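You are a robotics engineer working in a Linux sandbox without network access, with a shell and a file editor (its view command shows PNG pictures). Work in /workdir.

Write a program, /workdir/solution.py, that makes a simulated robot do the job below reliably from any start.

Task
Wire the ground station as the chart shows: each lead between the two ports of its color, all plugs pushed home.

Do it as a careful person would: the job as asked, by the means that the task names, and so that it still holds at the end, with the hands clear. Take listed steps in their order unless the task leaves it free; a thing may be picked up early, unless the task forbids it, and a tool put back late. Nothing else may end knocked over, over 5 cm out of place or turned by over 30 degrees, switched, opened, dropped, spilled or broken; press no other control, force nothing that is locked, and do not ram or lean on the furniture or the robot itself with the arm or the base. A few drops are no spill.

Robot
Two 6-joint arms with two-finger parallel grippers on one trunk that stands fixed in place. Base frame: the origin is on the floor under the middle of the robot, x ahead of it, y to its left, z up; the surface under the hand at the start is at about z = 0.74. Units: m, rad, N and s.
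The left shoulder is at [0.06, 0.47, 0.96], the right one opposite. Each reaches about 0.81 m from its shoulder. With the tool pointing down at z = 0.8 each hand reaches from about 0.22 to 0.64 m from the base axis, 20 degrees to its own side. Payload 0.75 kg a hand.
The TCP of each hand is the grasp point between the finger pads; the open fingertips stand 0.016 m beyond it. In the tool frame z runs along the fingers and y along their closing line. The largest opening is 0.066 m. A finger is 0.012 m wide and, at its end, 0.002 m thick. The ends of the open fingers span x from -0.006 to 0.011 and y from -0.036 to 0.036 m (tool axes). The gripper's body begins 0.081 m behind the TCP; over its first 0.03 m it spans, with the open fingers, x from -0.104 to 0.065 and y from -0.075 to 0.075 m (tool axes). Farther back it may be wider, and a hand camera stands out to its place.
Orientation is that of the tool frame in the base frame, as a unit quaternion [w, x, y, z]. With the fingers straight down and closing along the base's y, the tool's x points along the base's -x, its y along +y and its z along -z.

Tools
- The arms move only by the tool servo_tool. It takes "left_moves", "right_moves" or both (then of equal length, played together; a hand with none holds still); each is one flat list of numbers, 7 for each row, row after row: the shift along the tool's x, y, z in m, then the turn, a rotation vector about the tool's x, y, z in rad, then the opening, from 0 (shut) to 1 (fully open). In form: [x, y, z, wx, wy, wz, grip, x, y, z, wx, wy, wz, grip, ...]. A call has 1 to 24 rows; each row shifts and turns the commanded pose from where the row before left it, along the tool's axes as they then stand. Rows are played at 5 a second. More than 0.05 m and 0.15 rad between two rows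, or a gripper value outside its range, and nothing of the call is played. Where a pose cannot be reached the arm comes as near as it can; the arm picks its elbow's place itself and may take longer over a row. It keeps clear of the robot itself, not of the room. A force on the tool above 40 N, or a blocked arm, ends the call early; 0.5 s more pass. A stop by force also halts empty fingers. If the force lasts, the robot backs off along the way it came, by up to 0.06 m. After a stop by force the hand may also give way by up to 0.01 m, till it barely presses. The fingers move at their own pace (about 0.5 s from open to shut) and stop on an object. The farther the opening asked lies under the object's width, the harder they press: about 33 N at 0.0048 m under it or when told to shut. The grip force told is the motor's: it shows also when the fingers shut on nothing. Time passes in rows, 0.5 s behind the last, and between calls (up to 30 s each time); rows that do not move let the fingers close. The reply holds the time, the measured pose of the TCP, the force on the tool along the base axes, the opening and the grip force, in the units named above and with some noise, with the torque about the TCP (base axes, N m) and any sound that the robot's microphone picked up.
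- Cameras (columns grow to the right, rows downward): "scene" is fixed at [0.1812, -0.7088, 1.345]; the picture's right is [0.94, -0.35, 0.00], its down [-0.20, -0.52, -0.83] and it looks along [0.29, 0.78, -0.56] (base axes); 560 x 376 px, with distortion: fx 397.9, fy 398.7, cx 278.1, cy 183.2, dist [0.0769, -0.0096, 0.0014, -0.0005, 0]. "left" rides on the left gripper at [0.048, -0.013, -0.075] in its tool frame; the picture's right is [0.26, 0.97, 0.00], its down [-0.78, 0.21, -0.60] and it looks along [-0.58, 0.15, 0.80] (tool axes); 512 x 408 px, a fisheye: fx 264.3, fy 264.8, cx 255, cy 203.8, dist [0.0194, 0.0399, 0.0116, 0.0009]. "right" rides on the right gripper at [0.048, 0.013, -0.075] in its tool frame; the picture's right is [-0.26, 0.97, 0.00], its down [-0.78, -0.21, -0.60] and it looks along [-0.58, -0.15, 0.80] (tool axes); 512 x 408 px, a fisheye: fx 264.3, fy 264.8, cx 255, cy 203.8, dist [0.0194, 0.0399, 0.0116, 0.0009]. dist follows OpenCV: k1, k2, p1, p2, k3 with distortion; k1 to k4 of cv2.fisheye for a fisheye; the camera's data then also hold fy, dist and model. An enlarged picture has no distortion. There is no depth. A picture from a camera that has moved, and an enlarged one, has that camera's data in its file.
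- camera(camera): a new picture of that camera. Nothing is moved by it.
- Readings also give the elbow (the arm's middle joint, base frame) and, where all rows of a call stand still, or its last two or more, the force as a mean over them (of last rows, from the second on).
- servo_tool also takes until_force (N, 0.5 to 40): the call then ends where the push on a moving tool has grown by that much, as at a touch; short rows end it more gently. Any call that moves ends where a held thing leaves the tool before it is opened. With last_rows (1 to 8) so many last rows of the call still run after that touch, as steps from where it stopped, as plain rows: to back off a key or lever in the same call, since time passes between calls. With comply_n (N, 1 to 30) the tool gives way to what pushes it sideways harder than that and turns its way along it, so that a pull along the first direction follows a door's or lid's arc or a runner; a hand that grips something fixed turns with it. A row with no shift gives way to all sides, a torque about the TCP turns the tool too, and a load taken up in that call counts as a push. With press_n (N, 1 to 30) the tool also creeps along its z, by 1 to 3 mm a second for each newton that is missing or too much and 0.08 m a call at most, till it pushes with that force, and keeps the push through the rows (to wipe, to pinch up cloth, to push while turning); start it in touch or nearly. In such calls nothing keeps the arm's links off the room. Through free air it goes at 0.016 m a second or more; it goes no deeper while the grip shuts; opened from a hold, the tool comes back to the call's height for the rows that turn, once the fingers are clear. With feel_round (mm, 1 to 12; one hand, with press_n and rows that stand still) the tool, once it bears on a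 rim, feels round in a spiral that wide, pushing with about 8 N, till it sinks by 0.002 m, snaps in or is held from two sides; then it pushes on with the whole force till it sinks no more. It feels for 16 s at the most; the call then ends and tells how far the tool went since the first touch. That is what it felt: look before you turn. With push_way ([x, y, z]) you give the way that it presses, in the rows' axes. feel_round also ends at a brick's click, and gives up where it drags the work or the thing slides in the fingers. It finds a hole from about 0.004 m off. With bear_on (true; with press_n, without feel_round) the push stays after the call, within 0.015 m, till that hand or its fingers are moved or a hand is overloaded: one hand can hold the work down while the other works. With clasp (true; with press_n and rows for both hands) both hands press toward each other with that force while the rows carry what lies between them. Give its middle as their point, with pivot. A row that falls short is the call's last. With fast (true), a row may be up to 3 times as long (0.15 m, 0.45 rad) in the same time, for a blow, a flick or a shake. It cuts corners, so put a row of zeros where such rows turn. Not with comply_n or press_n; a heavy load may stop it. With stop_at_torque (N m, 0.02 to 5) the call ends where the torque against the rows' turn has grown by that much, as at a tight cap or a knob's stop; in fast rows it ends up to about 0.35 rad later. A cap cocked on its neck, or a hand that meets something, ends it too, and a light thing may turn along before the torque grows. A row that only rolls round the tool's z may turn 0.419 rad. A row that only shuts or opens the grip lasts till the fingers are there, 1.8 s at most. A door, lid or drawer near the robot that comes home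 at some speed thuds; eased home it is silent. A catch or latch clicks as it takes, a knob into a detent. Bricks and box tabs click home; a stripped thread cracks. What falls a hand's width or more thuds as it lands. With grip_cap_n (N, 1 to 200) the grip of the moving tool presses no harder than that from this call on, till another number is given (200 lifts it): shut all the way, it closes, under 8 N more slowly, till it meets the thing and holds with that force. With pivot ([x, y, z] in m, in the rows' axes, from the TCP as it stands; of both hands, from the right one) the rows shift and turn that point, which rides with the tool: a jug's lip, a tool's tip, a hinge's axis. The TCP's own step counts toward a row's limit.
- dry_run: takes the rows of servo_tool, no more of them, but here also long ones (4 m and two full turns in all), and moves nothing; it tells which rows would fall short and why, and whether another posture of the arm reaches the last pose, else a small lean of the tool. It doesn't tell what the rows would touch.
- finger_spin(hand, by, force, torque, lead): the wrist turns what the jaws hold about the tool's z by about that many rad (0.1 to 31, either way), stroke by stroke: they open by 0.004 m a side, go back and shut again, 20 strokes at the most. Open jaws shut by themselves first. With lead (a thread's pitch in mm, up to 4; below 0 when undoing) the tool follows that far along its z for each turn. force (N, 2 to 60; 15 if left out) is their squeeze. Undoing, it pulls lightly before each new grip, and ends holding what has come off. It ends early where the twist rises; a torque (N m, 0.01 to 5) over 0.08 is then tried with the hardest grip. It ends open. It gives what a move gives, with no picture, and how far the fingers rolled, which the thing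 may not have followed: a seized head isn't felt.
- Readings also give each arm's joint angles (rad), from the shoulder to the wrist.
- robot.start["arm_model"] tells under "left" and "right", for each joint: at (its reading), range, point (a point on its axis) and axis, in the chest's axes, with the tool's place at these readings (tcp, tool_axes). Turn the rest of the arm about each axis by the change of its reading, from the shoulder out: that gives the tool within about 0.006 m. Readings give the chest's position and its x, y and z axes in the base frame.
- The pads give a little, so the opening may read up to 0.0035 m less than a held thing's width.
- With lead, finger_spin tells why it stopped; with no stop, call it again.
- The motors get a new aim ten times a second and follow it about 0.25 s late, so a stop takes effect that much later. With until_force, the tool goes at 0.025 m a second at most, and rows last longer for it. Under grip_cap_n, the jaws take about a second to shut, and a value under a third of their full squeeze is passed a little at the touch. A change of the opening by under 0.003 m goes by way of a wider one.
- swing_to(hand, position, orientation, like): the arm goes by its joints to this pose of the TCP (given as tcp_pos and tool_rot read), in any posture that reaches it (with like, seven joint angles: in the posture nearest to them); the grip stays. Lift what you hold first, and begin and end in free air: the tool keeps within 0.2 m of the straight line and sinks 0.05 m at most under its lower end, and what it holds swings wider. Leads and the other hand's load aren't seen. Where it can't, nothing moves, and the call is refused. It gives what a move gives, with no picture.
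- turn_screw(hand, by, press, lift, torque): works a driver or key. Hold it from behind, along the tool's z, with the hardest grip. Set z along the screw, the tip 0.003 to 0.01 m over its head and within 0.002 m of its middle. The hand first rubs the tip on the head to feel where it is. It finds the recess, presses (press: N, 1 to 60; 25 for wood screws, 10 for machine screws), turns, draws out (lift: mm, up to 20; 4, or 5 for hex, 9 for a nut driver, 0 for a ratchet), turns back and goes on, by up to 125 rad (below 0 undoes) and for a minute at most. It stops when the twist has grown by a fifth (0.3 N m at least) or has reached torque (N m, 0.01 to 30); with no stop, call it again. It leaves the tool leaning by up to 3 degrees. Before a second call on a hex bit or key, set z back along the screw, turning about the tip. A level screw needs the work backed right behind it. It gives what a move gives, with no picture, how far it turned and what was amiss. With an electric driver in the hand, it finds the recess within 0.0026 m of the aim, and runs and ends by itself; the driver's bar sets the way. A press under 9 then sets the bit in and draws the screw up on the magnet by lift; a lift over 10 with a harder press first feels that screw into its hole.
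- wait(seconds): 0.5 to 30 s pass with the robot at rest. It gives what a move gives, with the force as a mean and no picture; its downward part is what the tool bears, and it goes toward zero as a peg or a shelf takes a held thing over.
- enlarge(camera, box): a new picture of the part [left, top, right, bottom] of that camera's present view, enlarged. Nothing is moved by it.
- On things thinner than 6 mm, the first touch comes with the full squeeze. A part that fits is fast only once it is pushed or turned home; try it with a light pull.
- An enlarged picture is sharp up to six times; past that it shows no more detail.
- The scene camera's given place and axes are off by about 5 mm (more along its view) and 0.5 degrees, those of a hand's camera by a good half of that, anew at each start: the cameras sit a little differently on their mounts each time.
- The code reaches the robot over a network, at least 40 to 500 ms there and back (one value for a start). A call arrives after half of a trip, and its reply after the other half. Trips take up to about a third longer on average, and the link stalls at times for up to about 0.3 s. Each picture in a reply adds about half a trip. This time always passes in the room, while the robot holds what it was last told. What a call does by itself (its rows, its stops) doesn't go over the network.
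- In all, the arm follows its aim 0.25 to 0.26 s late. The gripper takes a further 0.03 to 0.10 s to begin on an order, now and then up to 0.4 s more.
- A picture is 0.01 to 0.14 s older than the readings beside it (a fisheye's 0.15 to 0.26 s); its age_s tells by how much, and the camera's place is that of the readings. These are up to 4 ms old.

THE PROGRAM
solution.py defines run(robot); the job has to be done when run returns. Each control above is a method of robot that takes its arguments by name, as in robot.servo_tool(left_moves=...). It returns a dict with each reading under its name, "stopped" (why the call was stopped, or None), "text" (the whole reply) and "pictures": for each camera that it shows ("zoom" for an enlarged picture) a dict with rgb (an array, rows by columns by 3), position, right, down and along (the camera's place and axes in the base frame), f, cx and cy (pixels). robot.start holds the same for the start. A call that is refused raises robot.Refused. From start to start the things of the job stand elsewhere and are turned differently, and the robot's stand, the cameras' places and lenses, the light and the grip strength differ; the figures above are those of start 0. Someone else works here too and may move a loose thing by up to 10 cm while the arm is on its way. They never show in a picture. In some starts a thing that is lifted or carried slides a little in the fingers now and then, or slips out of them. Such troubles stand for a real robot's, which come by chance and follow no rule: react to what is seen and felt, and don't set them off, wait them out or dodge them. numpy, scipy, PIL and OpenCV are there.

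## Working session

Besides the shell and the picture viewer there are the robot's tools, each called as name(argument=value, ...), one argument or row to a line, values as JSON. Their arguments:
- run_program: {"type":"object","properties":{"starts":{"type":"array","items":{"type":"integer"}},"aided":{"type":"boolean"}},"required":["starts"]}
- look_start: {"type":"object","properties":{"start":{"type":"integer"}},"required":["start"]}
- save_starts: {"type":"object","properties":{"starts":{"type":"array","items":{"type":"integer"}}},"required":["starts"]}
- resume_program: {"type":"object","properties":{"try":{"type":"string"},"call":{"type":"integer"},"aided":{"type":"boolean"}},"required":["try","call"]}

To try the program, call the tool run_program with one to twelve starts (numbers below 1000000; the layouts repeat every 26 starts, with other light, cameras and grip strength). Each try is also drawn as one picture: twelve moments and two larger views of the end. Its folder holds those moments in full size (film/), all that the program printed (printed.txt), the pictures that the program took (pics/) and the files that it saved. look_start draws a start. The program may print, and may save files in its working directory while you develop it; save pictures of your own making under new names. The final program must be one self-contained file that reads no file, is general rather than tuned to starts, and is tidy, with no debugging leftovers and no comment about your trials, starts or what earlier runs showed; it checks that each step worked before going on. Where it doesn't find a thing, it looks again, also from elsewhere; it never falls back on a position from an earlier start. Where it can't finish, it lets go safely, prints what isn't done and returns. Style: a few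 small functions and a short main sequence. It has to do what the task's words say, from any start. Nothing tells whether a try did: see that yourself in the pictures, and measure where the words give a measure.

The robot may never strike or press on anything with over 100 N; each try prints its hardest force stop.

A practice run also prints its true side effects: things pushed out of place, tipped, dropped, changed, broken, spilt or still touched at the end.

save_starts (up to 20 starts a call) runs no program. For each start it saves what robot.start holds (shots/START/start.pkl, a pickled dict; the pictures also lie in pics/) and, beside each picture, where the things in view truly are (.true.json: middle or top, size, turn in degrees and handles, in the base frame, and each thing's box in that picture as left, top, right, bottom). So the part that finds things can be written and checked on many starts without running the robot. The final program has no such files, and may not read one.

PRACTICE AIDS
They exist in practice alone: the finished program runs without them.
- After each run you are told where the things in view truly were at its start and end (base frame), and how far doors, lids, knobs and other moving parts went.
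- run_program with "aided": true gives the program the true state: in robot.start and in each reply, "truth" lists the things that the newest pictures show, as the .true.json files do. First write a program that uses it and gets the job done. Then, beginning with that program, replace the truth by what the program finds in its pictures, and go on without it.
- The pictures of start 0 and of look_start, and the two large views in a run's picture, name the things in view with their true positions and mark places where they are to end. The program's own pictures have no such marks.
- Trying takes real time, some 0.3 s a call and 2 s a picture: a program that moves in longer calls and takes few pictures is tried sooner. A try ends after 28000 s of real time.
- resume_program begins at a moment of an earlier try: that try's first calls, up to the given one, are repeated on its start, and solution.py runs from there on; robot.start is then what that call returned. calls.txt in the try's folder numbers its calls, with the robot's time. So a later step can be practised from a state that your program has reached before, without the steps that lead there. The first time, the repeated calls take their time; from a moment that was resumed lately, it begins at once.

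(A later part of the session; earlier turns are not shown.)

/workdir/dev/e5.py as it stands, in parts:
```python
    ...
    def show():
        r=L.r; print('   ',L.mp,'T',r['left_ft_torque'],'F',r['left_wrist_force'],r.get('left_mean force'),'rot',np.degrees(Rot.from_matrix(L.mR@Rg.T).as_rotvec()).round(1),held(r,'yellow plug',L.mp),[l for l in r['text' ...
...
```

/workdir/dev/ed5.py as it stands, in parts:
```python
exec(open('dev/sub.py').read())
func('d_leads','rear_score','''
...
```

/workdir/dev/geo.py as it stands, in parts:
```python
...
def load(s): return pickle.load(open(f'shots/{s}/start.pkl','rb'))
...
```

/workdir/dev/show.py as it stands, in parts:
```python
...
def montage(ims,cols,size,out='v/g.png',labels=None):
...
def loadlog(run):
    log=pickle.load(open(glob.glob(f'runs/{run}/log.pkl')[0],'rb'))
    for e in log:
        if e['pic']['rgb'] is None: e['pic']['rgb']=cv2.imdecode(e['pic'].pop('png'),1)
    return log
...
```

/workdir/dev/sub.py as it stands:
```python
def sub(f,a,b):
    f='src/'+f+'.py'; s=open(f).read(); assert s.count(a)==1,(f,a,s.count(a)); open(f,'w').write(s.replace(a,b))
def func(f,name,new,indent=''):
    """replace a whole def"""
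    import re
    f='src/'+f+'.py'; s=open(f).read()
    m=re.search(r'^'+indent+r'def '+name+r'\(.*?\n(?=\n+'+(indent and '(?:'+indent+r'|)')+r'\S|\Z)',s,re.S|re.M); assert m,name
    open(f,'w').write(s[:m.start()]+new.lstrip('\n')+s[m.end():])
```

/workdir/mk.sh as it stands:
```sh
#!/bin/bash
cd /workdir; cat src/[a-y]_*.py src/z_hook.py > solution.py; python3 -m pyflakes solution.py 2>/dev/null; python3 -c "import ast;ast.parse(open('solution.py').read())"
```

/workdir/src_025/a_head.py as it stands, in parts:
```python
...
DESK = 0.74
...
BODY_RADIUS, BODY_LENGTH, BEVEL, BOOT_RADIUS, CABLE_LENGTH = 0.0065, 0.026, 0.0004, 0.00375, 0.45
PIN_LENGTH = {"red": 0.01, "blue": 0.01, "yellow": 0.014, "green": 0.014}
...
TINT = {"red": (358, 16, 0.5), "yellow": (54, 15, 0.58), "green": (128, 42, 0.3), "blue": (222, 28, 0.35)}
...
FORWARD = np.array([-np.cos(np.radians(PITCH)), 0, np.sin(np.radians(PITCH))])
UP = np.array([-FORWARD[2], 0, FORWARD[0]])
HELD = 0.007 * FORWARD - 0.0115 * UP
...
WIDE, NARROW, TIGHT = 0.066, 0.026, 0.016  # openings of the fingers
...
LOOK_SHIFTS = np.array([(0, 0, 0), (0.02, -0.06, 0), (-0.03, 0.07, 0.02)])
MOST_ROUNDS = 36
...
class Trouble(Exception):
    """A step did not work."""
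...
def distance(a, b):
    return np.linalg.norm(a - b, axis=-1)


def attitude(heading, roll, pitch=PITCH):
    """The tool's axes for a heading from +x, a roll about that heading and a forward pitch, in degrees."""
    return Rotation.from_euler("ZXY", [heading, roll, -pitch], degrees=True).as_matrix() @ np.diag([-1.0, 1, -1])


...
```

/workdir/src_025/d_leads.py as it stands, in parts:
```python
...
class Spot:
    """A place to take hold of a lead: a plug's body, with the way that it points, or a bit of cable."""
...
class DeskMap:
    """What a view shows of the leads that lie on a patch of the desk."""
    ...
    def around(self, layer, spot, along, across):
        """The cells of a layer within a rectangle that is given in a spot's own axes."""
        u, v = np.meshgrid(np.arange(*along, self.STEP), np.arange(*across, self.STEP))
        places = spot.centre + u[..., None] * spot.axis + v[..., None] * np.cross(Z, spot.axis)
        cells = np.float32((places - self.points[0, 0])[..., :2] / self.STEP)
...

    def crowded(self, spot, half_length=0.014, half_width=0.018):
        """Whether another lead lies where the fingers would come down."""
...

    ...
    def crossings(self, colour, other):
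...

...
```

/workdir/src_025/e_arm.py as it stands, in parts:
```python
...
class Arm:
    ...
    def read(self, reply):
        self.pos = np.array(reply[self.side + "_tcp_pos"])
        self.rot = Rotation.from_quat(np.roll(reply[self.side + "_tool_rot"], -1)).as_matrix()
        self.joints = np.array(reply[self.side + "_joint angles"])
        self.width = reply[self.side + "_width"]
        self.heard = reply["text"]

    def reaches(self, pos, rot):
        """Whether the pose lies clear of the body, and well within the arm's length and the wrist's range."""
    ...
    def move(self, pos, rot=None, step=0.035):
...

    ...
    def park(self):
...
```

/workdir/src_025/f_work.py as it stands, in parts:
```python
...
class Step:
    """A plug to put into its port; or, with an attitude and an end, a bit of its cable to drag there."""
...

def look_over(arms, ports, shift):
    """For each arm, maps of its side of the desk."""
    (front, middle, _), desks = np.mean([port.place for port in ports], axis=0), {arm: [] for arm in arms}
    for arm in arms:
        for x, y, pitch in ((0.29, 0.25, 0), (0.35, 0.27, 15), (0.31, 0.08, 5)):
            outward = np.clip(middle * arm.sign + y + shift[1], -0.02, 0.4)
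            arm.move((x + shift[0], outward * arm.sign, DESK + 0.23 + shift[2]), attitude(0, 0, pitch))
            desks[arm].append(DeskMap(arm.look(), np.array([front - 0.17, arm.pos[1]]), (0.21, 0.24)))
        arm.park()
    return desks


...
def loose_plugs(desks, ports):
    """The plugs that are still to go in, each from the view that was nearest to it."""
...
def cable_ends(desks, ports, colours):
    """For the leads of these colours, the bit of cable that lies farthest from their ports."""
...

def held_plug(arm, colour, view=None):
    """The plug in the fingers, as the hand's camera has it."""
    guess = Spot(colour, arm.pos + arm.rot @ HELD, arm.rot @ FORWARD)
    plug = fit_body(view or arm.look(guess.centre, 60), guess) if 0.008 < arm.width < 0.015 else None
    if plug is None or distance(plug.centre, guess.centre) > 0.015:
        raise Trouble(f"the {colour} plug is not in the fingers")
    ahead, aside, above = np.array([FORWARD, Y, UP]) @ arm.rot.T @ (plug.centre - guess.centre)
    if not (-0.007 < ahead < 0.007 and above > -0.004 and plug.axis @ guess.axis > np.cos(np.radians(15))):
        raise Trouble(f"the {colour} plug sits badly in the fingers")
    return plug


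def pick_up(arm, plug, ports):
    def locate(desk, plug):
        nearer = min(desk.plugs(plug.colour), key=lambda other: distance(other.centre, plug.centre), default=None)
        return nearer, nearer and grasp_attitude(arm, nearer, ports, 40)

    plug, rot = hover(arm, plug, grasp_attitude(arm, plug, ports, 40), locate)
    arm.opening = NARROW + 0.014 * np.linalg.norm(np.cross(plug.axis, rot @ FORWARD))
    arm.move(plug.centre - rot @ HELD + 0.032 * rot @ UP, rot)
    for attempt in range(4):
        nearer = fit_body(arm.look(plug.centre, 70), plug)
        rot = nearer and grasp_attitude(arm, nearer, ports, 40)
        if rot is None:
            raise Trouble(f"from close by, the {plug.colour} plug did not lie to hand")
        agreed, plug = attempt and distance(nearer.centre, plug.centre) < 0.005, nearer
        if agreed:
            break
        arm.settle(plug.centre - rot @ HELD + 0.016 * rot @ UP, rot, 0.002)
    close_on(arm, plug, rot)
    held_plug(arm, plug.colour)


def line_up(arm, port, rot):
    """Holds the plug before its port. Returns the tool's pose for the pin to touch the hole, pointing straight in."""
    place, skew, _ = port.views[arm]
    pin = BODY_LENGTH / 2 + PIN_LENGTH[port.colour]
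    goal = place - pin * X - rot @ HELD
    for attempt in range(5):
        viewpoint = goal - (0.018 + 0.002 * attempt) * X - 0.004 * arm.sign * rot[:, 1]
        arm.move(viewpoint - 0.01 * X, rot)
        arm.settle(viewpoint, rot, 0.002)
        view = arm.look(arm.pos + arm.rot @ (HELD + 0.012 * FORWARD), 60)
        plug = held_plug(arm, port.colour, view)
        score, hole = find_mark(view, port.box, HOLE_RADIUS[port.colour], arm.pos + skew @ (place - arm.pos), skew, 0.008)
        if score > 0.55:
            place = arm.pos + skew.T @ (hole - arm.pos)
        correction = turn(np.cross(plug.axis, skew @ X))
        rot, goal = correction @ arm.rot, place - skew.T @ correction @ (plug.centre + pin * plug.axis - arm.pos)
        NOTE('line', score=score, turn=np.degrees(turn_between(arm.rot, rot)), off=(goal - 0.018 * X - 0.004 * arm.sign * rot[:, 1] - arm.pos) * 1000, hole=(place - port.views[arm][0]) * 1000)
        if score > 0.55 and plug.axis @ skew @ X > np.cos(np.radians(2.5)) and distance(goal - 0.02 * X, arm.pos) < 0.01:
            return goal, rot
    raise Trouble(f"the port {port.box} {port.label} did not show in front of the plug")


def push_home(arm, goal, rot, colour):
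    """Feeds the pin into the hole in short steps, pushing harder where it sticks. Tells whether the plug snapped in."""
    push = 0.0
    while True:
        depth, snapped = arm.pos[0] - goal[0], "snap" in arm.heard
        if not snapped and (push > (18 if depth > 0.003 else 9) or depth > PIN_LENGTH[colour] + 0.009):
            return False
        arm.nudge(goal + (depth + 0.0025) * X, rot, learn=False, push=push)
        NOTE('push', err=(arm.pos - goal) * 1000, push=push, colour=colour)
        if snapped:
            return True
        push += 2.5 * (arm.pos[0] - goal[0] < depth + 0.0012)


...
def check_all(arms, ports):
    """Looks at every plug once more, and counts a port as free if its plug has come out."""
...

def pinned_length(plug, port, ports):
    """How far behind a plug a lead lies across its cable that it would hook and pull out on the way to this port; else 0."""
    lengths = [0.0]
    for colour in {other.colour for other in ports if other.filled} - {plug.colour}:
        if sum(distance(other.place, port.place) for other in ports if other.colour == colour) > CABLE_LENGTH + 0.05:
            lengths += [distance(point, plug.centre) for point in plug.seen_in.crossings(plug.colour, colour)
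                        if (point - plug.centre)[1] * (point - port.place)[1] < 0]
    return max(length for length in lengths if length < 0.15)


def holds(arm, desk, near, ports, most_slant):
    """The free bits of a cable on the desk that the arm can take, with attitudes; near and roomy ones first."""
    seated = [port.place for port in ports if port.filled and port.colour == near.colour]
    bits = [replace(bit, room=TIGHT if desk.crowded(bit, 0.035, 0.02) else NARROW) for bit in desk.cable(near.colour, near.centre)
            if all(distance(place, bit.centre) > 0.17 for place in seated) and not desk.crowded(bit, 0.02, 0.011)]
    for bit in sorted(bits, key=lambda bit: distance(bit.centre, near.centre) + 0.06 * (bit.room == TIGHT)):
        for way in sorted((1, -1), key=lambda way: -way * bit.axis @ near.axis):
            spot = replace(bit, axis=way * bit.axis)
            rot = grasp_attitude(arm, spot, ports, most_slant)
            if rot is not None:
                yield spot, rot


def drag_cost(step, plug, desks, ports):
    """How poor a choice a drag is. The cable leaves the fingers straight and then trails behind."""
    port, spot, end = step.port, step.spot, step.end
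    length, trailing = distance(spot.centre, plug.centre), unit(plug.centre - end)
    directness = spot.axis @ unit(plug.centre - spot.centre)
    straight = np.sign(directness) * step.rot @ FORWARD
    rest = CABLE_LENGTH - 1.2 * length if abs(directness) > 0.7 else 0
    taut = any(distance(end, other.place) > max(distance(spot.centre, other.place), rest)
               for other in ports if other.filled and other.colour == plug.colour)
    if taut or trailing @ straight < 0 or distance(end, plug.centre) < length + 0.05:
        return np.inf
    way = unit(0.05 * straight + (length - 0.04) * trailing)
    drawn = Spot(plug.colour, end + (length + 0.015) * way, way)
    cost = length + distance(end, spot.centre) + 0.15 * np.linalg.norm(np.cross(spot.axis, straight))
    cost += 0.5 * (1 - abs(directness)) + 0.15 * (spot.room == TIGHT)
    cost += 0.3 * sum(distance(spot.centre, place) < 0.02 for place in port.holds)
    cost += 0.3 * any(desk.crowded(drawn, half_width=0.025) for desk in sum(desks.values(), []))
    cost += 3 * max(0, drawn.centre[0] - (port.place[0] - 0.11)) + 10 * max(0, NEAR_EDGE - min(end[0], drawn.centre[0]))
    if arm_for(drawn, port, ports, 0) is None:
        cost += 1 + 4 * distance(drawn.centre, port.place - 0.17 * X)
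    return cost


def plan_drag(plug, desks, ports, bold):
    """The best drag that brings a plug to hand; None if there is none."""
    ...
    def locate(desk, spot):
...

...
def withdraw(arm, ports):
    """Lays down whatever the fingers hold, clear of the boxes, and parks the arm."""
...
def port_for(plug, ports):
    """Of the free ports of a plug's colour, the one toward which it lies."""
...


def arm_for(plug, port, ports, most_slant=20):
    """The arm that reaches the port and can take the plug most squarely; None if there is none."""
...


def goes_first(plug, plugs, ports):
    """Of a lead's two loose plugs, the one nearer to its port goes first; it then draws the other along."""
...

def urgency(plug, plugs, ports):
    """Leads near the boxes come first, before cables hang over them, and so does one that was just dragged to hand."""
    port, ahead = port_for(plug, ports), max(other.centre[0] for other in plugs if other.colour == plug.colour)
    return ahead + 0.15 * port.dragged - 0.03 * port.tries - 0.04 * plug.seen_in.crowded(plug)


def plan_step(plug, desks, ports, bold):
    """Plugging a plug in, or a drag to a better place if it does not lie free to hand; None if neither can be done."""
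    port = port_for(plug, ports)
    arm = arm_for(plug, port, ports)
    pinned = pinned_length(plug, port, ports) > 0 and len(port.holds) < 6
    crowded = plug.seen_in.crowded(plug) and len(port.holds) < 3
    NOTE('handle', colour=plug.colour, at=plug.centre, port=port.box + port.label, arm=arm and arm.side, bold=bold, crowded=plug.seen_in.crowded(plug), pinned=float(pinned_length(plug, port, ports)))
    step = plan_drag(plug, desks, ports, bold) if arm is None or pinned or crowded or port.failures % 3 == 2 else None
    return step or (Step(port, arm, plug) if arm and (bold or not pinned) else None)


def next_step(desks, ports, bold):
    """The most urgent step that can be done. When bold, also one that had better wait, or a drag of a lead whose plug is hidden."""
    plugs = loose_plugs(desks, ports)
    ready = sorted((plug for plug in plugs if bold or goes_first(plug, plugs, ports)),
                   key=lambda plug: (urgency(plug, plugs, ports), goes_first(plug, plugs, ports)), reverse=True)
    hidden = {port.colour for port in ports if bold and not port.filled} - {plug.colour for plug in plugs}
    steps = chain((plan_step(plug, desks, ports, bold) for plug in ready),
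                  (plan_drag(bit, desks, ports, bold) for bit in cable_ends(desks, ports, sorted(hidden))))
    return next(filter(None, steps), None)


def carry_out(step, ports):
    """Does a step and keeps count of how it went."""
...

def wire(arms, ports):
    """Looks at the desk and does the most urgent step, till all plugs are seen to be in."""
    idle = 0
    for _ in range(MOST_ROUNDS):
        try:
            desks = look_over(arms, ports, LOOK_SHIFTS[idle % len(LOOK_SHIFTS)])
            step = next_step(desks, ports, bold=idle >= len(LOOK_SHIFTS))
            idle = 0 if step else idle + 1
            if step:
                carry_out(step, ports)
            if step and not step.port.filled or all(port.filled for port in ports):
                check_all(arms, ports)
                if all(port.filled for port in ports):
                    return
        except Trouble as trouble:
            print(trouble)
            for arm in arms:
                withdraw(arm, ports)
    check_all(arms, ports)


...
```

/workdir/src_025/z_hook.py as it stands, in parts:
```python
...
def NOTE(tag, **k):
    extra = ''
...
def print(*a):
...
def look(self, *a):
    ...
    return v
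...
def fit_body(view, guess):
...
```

```bash
cd /workdir && cat > /tmp/ed.py <<'EOF'
exec(open('dev/sub.py').read())
sub('e_arm','''        self.width = reply[self.side + "_width"]
''','''        self.width, self.force = reply[self.side + "_width"], np.linalg.norm(reply[self.side + "_wrist_force"])
''')
sub('f_work','''        if not snapped and (push > (18 if depth > 0.003 else 9) or depth > PIN_LENGTH[colour] + 0.009):
''','''        if not snapped and (push > (25 if depth > 0.003 else 9) or arm.force > 32 or depth > PIN_LENGTH[colour] + 0.009):
''')
func('f_work','held_plug','''
def held_plug(arm, colour, view, slack=0.0):
    """The plug in the fingers, as the hand's camera has it. The slack allows for its having slid a little."""
    guess = Spot(colour, arm.pos + arm.rot @ HELD, arm.rot @ FORWARD)
    plug = fit_body(view, guess) if 0.008 < arm.width < 0.015 else None
    if plug is None or distance(plug.centre, guess.centre) > 0.016:
        raise Trouble(f"the {colour} plug is not in the fingers")
    ahead, _, above = np.array([FORWARD, Y, UP]) @ arm.rot.T @ (plug.centre - guess.centre)
    if max(ahead - 0.009, -ahead - 0.007, -above - 0.0045) > slack or plug.axis @ guess.axis < np.cos(np.radians(15)):
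        raise Trouble(f"the {colour} plug sits badly in the fingers")
    return plug
''')
sub('f_work','''    held_plug(arm, plug.colour)
''','''    held_plug(arm, plug.colour, arm.look(arm.pos + arm.rot @ HELD, 60))
''')
sub('f_work','plug = held_plug(arm, port.colour, view)','plug = held_plug(arm, port.colour, view, slack=0.003)')
func('d_leads','crowded','''
    def neighbours(self, spot, half_length=0.014, half_width=0.018):
        """The other leads that lie where the fingers would come down."""
        return {colour for colour, mask in self.masks.items() if colour != spot.colour
                and self.around(mask, spot, (-half_length, half_length), (-half_width, half_width)).sum() > 25}
''','    ')
sub('f_work','''room=TIGHT if desk.crowded(bit, 0.035, 0.02) else NARROW''','''room=TIGHT if desk.neighbours(bit, 0.035, 0.02) else NARROW''')
sub('f_work','''not desk.crowded(bit, 0.02, 0.011)''','''not desk.neighbours(bit, 0.02, 0.011)''')
sub('f_work','''any(desk.crowded(drawn, half_width=0.025)''','''any(desk.neighbours(drawn, half_width=0.025)''')
func('f_work','pinned_length','''
def pinned_length(plug, port, ports):
    """How far behind a plug a wired lead lies across its cable that it would pull out on the way to this port; else 0."""
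    lengths = []
    for colour in set(TINT) - {other.colour for other in ports if not other.filled}:
        if sum(distance(other.place, port.place) for other in ports if other.colour == colour) > CABLE_LENGTH + 0.05:
            lengths += [distance(point, plug.centre) for point in plug.seen_in.crossings(plug.colour, colour)
                        if (point - plug.centre)[1] * (point - port.place)[1] < 0]
    return max((length for length in lengths if length < 0.15), default=0.0)


def hemmed_in(plug, port, ports):
    """Whether a neighbour is in the way of taking a plug: one whose own plug it would lever out, or any once a try failed."""
    neighbours = plug.seen_in.neighbours(plug)
    return any(port.failures or other.filled and distance(other.place, plug.centre) < 0.17
               for other in ports if other.colour in neighbours)
''')
func('f_work','urgency','''
def urgency(plug, plugs, ports):
    """Leads near the boxes come first, before cables hang over them, and so does one that is half wired or was just dragged."""
    port, ahead = port_for(plug, ports), max(other.centre[0] for other in plugs if other.colour == plug.colour)
    begun = any(other.filled for other in ports if other.colour == plug.colour)
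    return ahead + 0.1 * begun + 0.15 * port.dragged - 0.03 * port.tries - 0.04 * bool(plug.seen_in.neighbours(plug))
''')
func('f_work','plan_step','''
def plan_step(plug, desks, ports, bold):
    """Plugging a plug in, or a drag to a better place if it does not lie free to hand; None if neither can be done."""
    port = port_for(plug, ports)
    arm = arm_for(plug, port, ports)
    pinned = pinned_length(plug, port, ports) > 0 and len(port.holds) < 6
    hemmed = hemmed_in(plug, port, ports) and len(port.holds) < 3
    NOTE('handle', colour=plug.colour, at=plug.centre, port=port.box + port.label, arm=arm and arm.side, bold=bold, crowded=hemmed, pinned=float(pinned_length(plug, port, ports)), near=','.join(plug.seen_in.neighbours(plug)))
    step = plan_drag(plug, desks, ports, bold) if arm is None or pinned or hemmed or port.failures % 3 == 2 else None
    return step or (Step(port, arm, plug) if arm and (bold or not pinned) else None)
''')
func('f_work','next_step','''
def best_step(plugs, desks, ports, bold):
    """The most urgent step that can be done. When bold, also one that had better wait, or a drag of a lead whose plug is hidden."""
    ready = sorted((plug for plug in plugs if bold or goes_first(plug, plugs, ports)),
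                   key=lambda plug: (urgency(plug, plugs, ports), goes_first(plug, plugs, ports)), reverse=True)
    hidden = {port.colour for port in ports if bold and not port.filled} - {plug.colour for plug in plugs}
    steps = chain((plan_step(plug, desks, ports, bold) for plug in ready),
                  (plan_drag(bit, desks, ports, bold) for bit in cable_ends(desks, ports, sorted(hidden))))
    return next(filter(None, steps), None)


def next_step(arms, ports):
    """Looks at the desk, from more places while a plug is missing or no step offers itself, and chooses what to do."""
    desks = {arm: [] for arm in arms}
    for shift in LOOK_SHIFTS:
        for arm in arms:
            desks[arm] += look_over(arm, ports, shift)
        plugs = loose_plugs(desks, ports)
        NOTE('plugs', seen=len(plugs), free=sum(not port.filled for port in ports))
        step = best_step(plugs, desks, ports, bold=False)
        if step and len(plugs) >= sum(not port.filled for port in ports):
            break
    return step or best_step(plugs, desks, ports, bold=True)
''')
func('f_work','look_over','''
def look_over(arm, ports, shift):
    """Maps of an arm's side of the desk."""
    (front, middle, _), desks = np.mean([port.place for port in ports], axis=0), []
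    for x, y, pitch in ((0.29, 0.25, 0), (0.35, 0.27, 15), (0.31, 0.08, 5)):
        outward = np.clip(middle * arm.sign + y + shift[1], -0.02, 0.4)
        arm.move((x + shift[0], outward * arm.sign, DESK + 0.23 + shift[2]), attitude(0, 0, pitch))
        desks.append(DeskMap(arm.look(), np.array([front - 0.17, arm.pos[1]]), (0.21, 0.24)))
    arm.park()
    return desks
''')
func('f_work','wire','''
def wire(arms, ports):
    """Does step after step, till all plugs are seen to be in."""
    idle = 0
    for _ in range(MOST_ROUNDS):
        try:
            step = next_step(arms, ports)
            if step:
                carry_out(step, ports)
            if not (step and step.port.filled) or all(port.filled for port in ports):
                check_all(arms, ports)
            idle = 0 if step else idle + 1
            if idle > 2 or all(port.filled for port in ports):
                return
        except Trouble as trouble:
            print(trouble)
            for arm in arms:
                withdraw(arm, ports)
    check_all(arms, ports)
''')
EOF
python3 /tmp/ed.py && ./mk.sh && grep -n "crowded" src/*.py | cut -c1-120; sed -n '/^def wire/,/^def run/p' src/f_work.py
```

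```text
src/f_work.py:467:    NOTE('handle', colour=plug.colour, at=plug.centre, port=port.box + port.label, arm=arm and arm.sid
def wire(arms, ports):
    """Does step after step, till all plugs are seen to be in."""
    idle = 0
    for _ in range(MOST_ROUNDS):
        try:
            step = next_step(arms, ports)
            if step:
                carry_out(step, ports)
            if not (step and step.port.filled) or all(port.filled for port in ports):
                check_all(arms, ports)
            idle = 0 if step else idle + 1
            if idle > 2 or all(port.filled for port in ports):
                return
        except Trouble as trouble:
            print(trouble)
            for arm in arms:
                withdraw(arm, ports)
    check_all(arms, ports)


def run(robot):
```

```bash
cd /workdir && cat dev/show.py; python3 - <<'EOF'
import pickle
L=pickle.load(open('runs/025_start49/log.pkl','rb'))
print([(e['call'],e['side']) for e in L if e['tag']=='hover'])
EOF
```

```text
import sys,pickle,cv2,numpy as np,glob
def montage(ims,cols,size,out='v/g.png',labels=None):
    tiles=[]; H=max(int(size*im.shape[0]/im.shape[1]) for im in ims); H=min(H,int(size*1.6))
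    for i,im in enumerate(ims):
        if im.ndim==2: im=np.dstack([im]*3)
        im=np.clip(im,0,255).astype(np.uint8); s=min(size/im.shape[1],H/im.shape[0]); im=cv2.resize(im,None,fx=s,fy=s,interpolation=cv2.INTER_AREA if s<1 else cv2.INTER_CUBIC)
        c=np.zeros((H,size,3),np.uint8); c[:im.shape[0],:im.shape[1]]=im[:H,:size]
        if labels: cv2.putText(c,str(labels[i]),(4,15),0,0.5,(255,0,255),2)
        tiles.append(c)
    while len(tiles)%cols: tiles.append(tiles[0]*0)
    cv2.imwrite(out,np.vstack([np.hstack(tiles[i:i+cols]) for i in range(0,len(tiles),cols)])[:,:,::-1])
def loadlog(run):
    log=pickle.load(open(glob.glob(f'runs/{run}/log.pkl')[0],'rb'))
    for e in log:
        if e['pic']['rgb'] is None: e['pic']['rgb']=cv2.imdecode(e['pic'].pop('png'),1)
    return log
if __name__=='__main__':
    # show.py cols size run lo hi [tags]
    cols,size,run,lo,hi=int(sys.argv[1]),int(sys.argv[2]),sys.argv[3],int(sys.argv[4]),int(sys.argv[5]); ims=[]; labels=[]
    for e in loadlog(run):
        if lo<=e['call']<=hi and (len(sys.argv)<7 or any(t in e['tag'] for t in sys.argv[6].split(','))): ims.append(e['pic']['rgb'][::-1,::-1]); labels.append(f"{e['call']} {e['side'][0]} {e['tag']}")
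    montage(ims,cols,size,'v/g.png',labels)
[(104, 'left'), (166, 'right'), (246, 'right'), (303, 'right'), (359, 'right'), (398, 'right'), (437, 'right'), (440, 'right'), (479, 'left'), (521, 'right'), (560, 'right'), (599, 'left'), (681, 'left'), (684, 'left'), (800, 'right'), (872, 'left'), (954, 'right'), (1006, 'right'), (1058, 'left'), (1110, 'left'), (1192, 'right'), (1249, 'left'), (1332, 'right'), (1445, 'right'), (1528, 'right'), (1619, 'left'), (1622, 'left'), (1714, 'right'), (1826, 'right')]
```

```bash
cd /workdir && python3 - <<'EOF'
exec(open('dev/show.py').read().split("if __name__")[0])
ims=[];lab=[]
for run,calls in (('025_start49',(359,398,521,560,954,1058,1192)),('025_start38',(531,)),('025_start25',(810,))):
    for e in loadlog(run):
        if e['tag']=='hover' and e['call'] in calls: ims.append(e['pic']['rgb'][::-1,::-1]); lab.append(f"{run[4:]} {e['call']}")
montage(ims,3,512,'v/g.png',lab)
EOF
```

```text
(no output)
```

View /workdir/v/g.png

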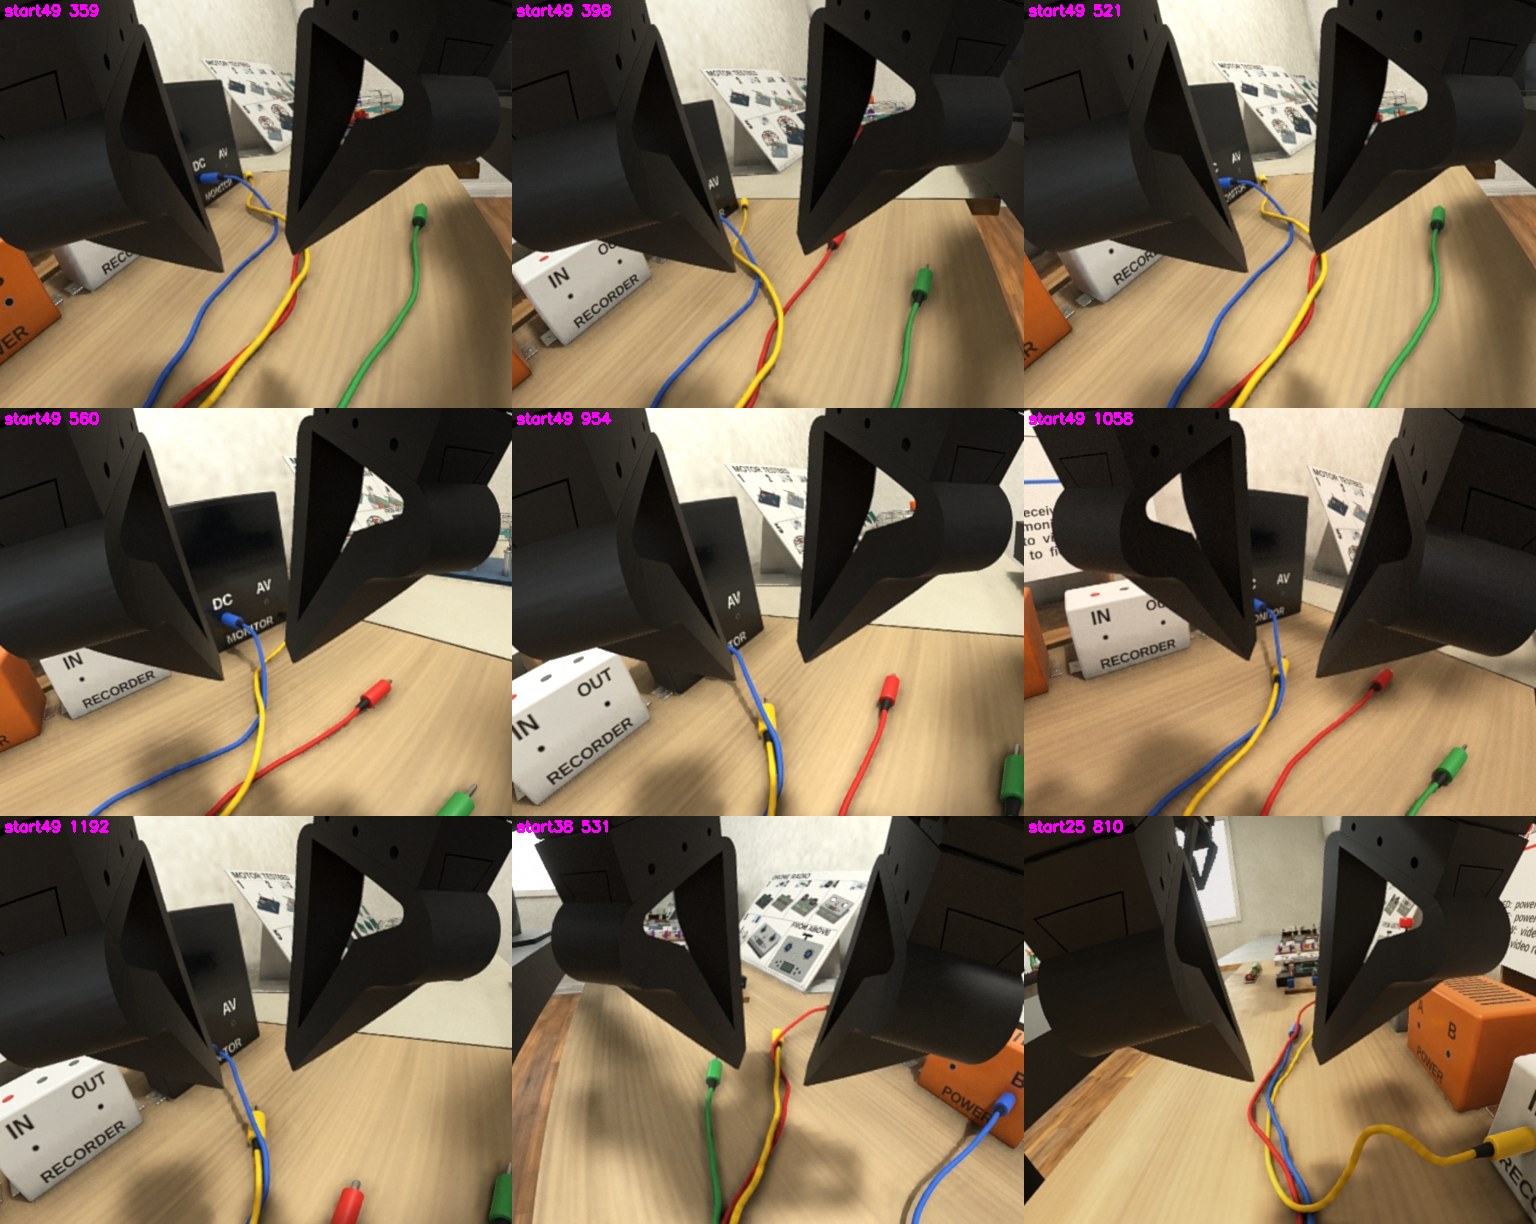

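```bash
cd /workdir && cat > /tmp/ed.py <<'EOF'
exec(open('dev/sub.py').read())
func('f_work','hover','''
def hover(arm, spot, rot, locate):
    """Brings the hand over a spot, and finds the spot and how to take it anew in the view from there or from a little aside."""
    arm.opening = NARROW
    for aside in (0, 0.025, -0.025, 0):
        pos = spot.centre - rot @ HELD + aside * rot[:, 1]
        arm.move(pos - 0.1 * rot[:, 2] if arm.reaches(pos - 0.1 * rot[:, 2], rot) else pos + 0.06 * Z, rot)
        nearer, turned = locate(DeskMap(arm.look(), spot.centre, (0.14, 0.14)), spot)
        if turned is not None:
            if distance(nearer.centre, spot.centre) < 0.04:
                return nearer, turned
            spot, rot = nearer, turned
    raise Trouble(f"the {spot.colour} lead did not lie to hand where it had been seen")
''')
EOF
python3 /tmp/ed.py && ./mk.sh
```

```text
(no output)
```

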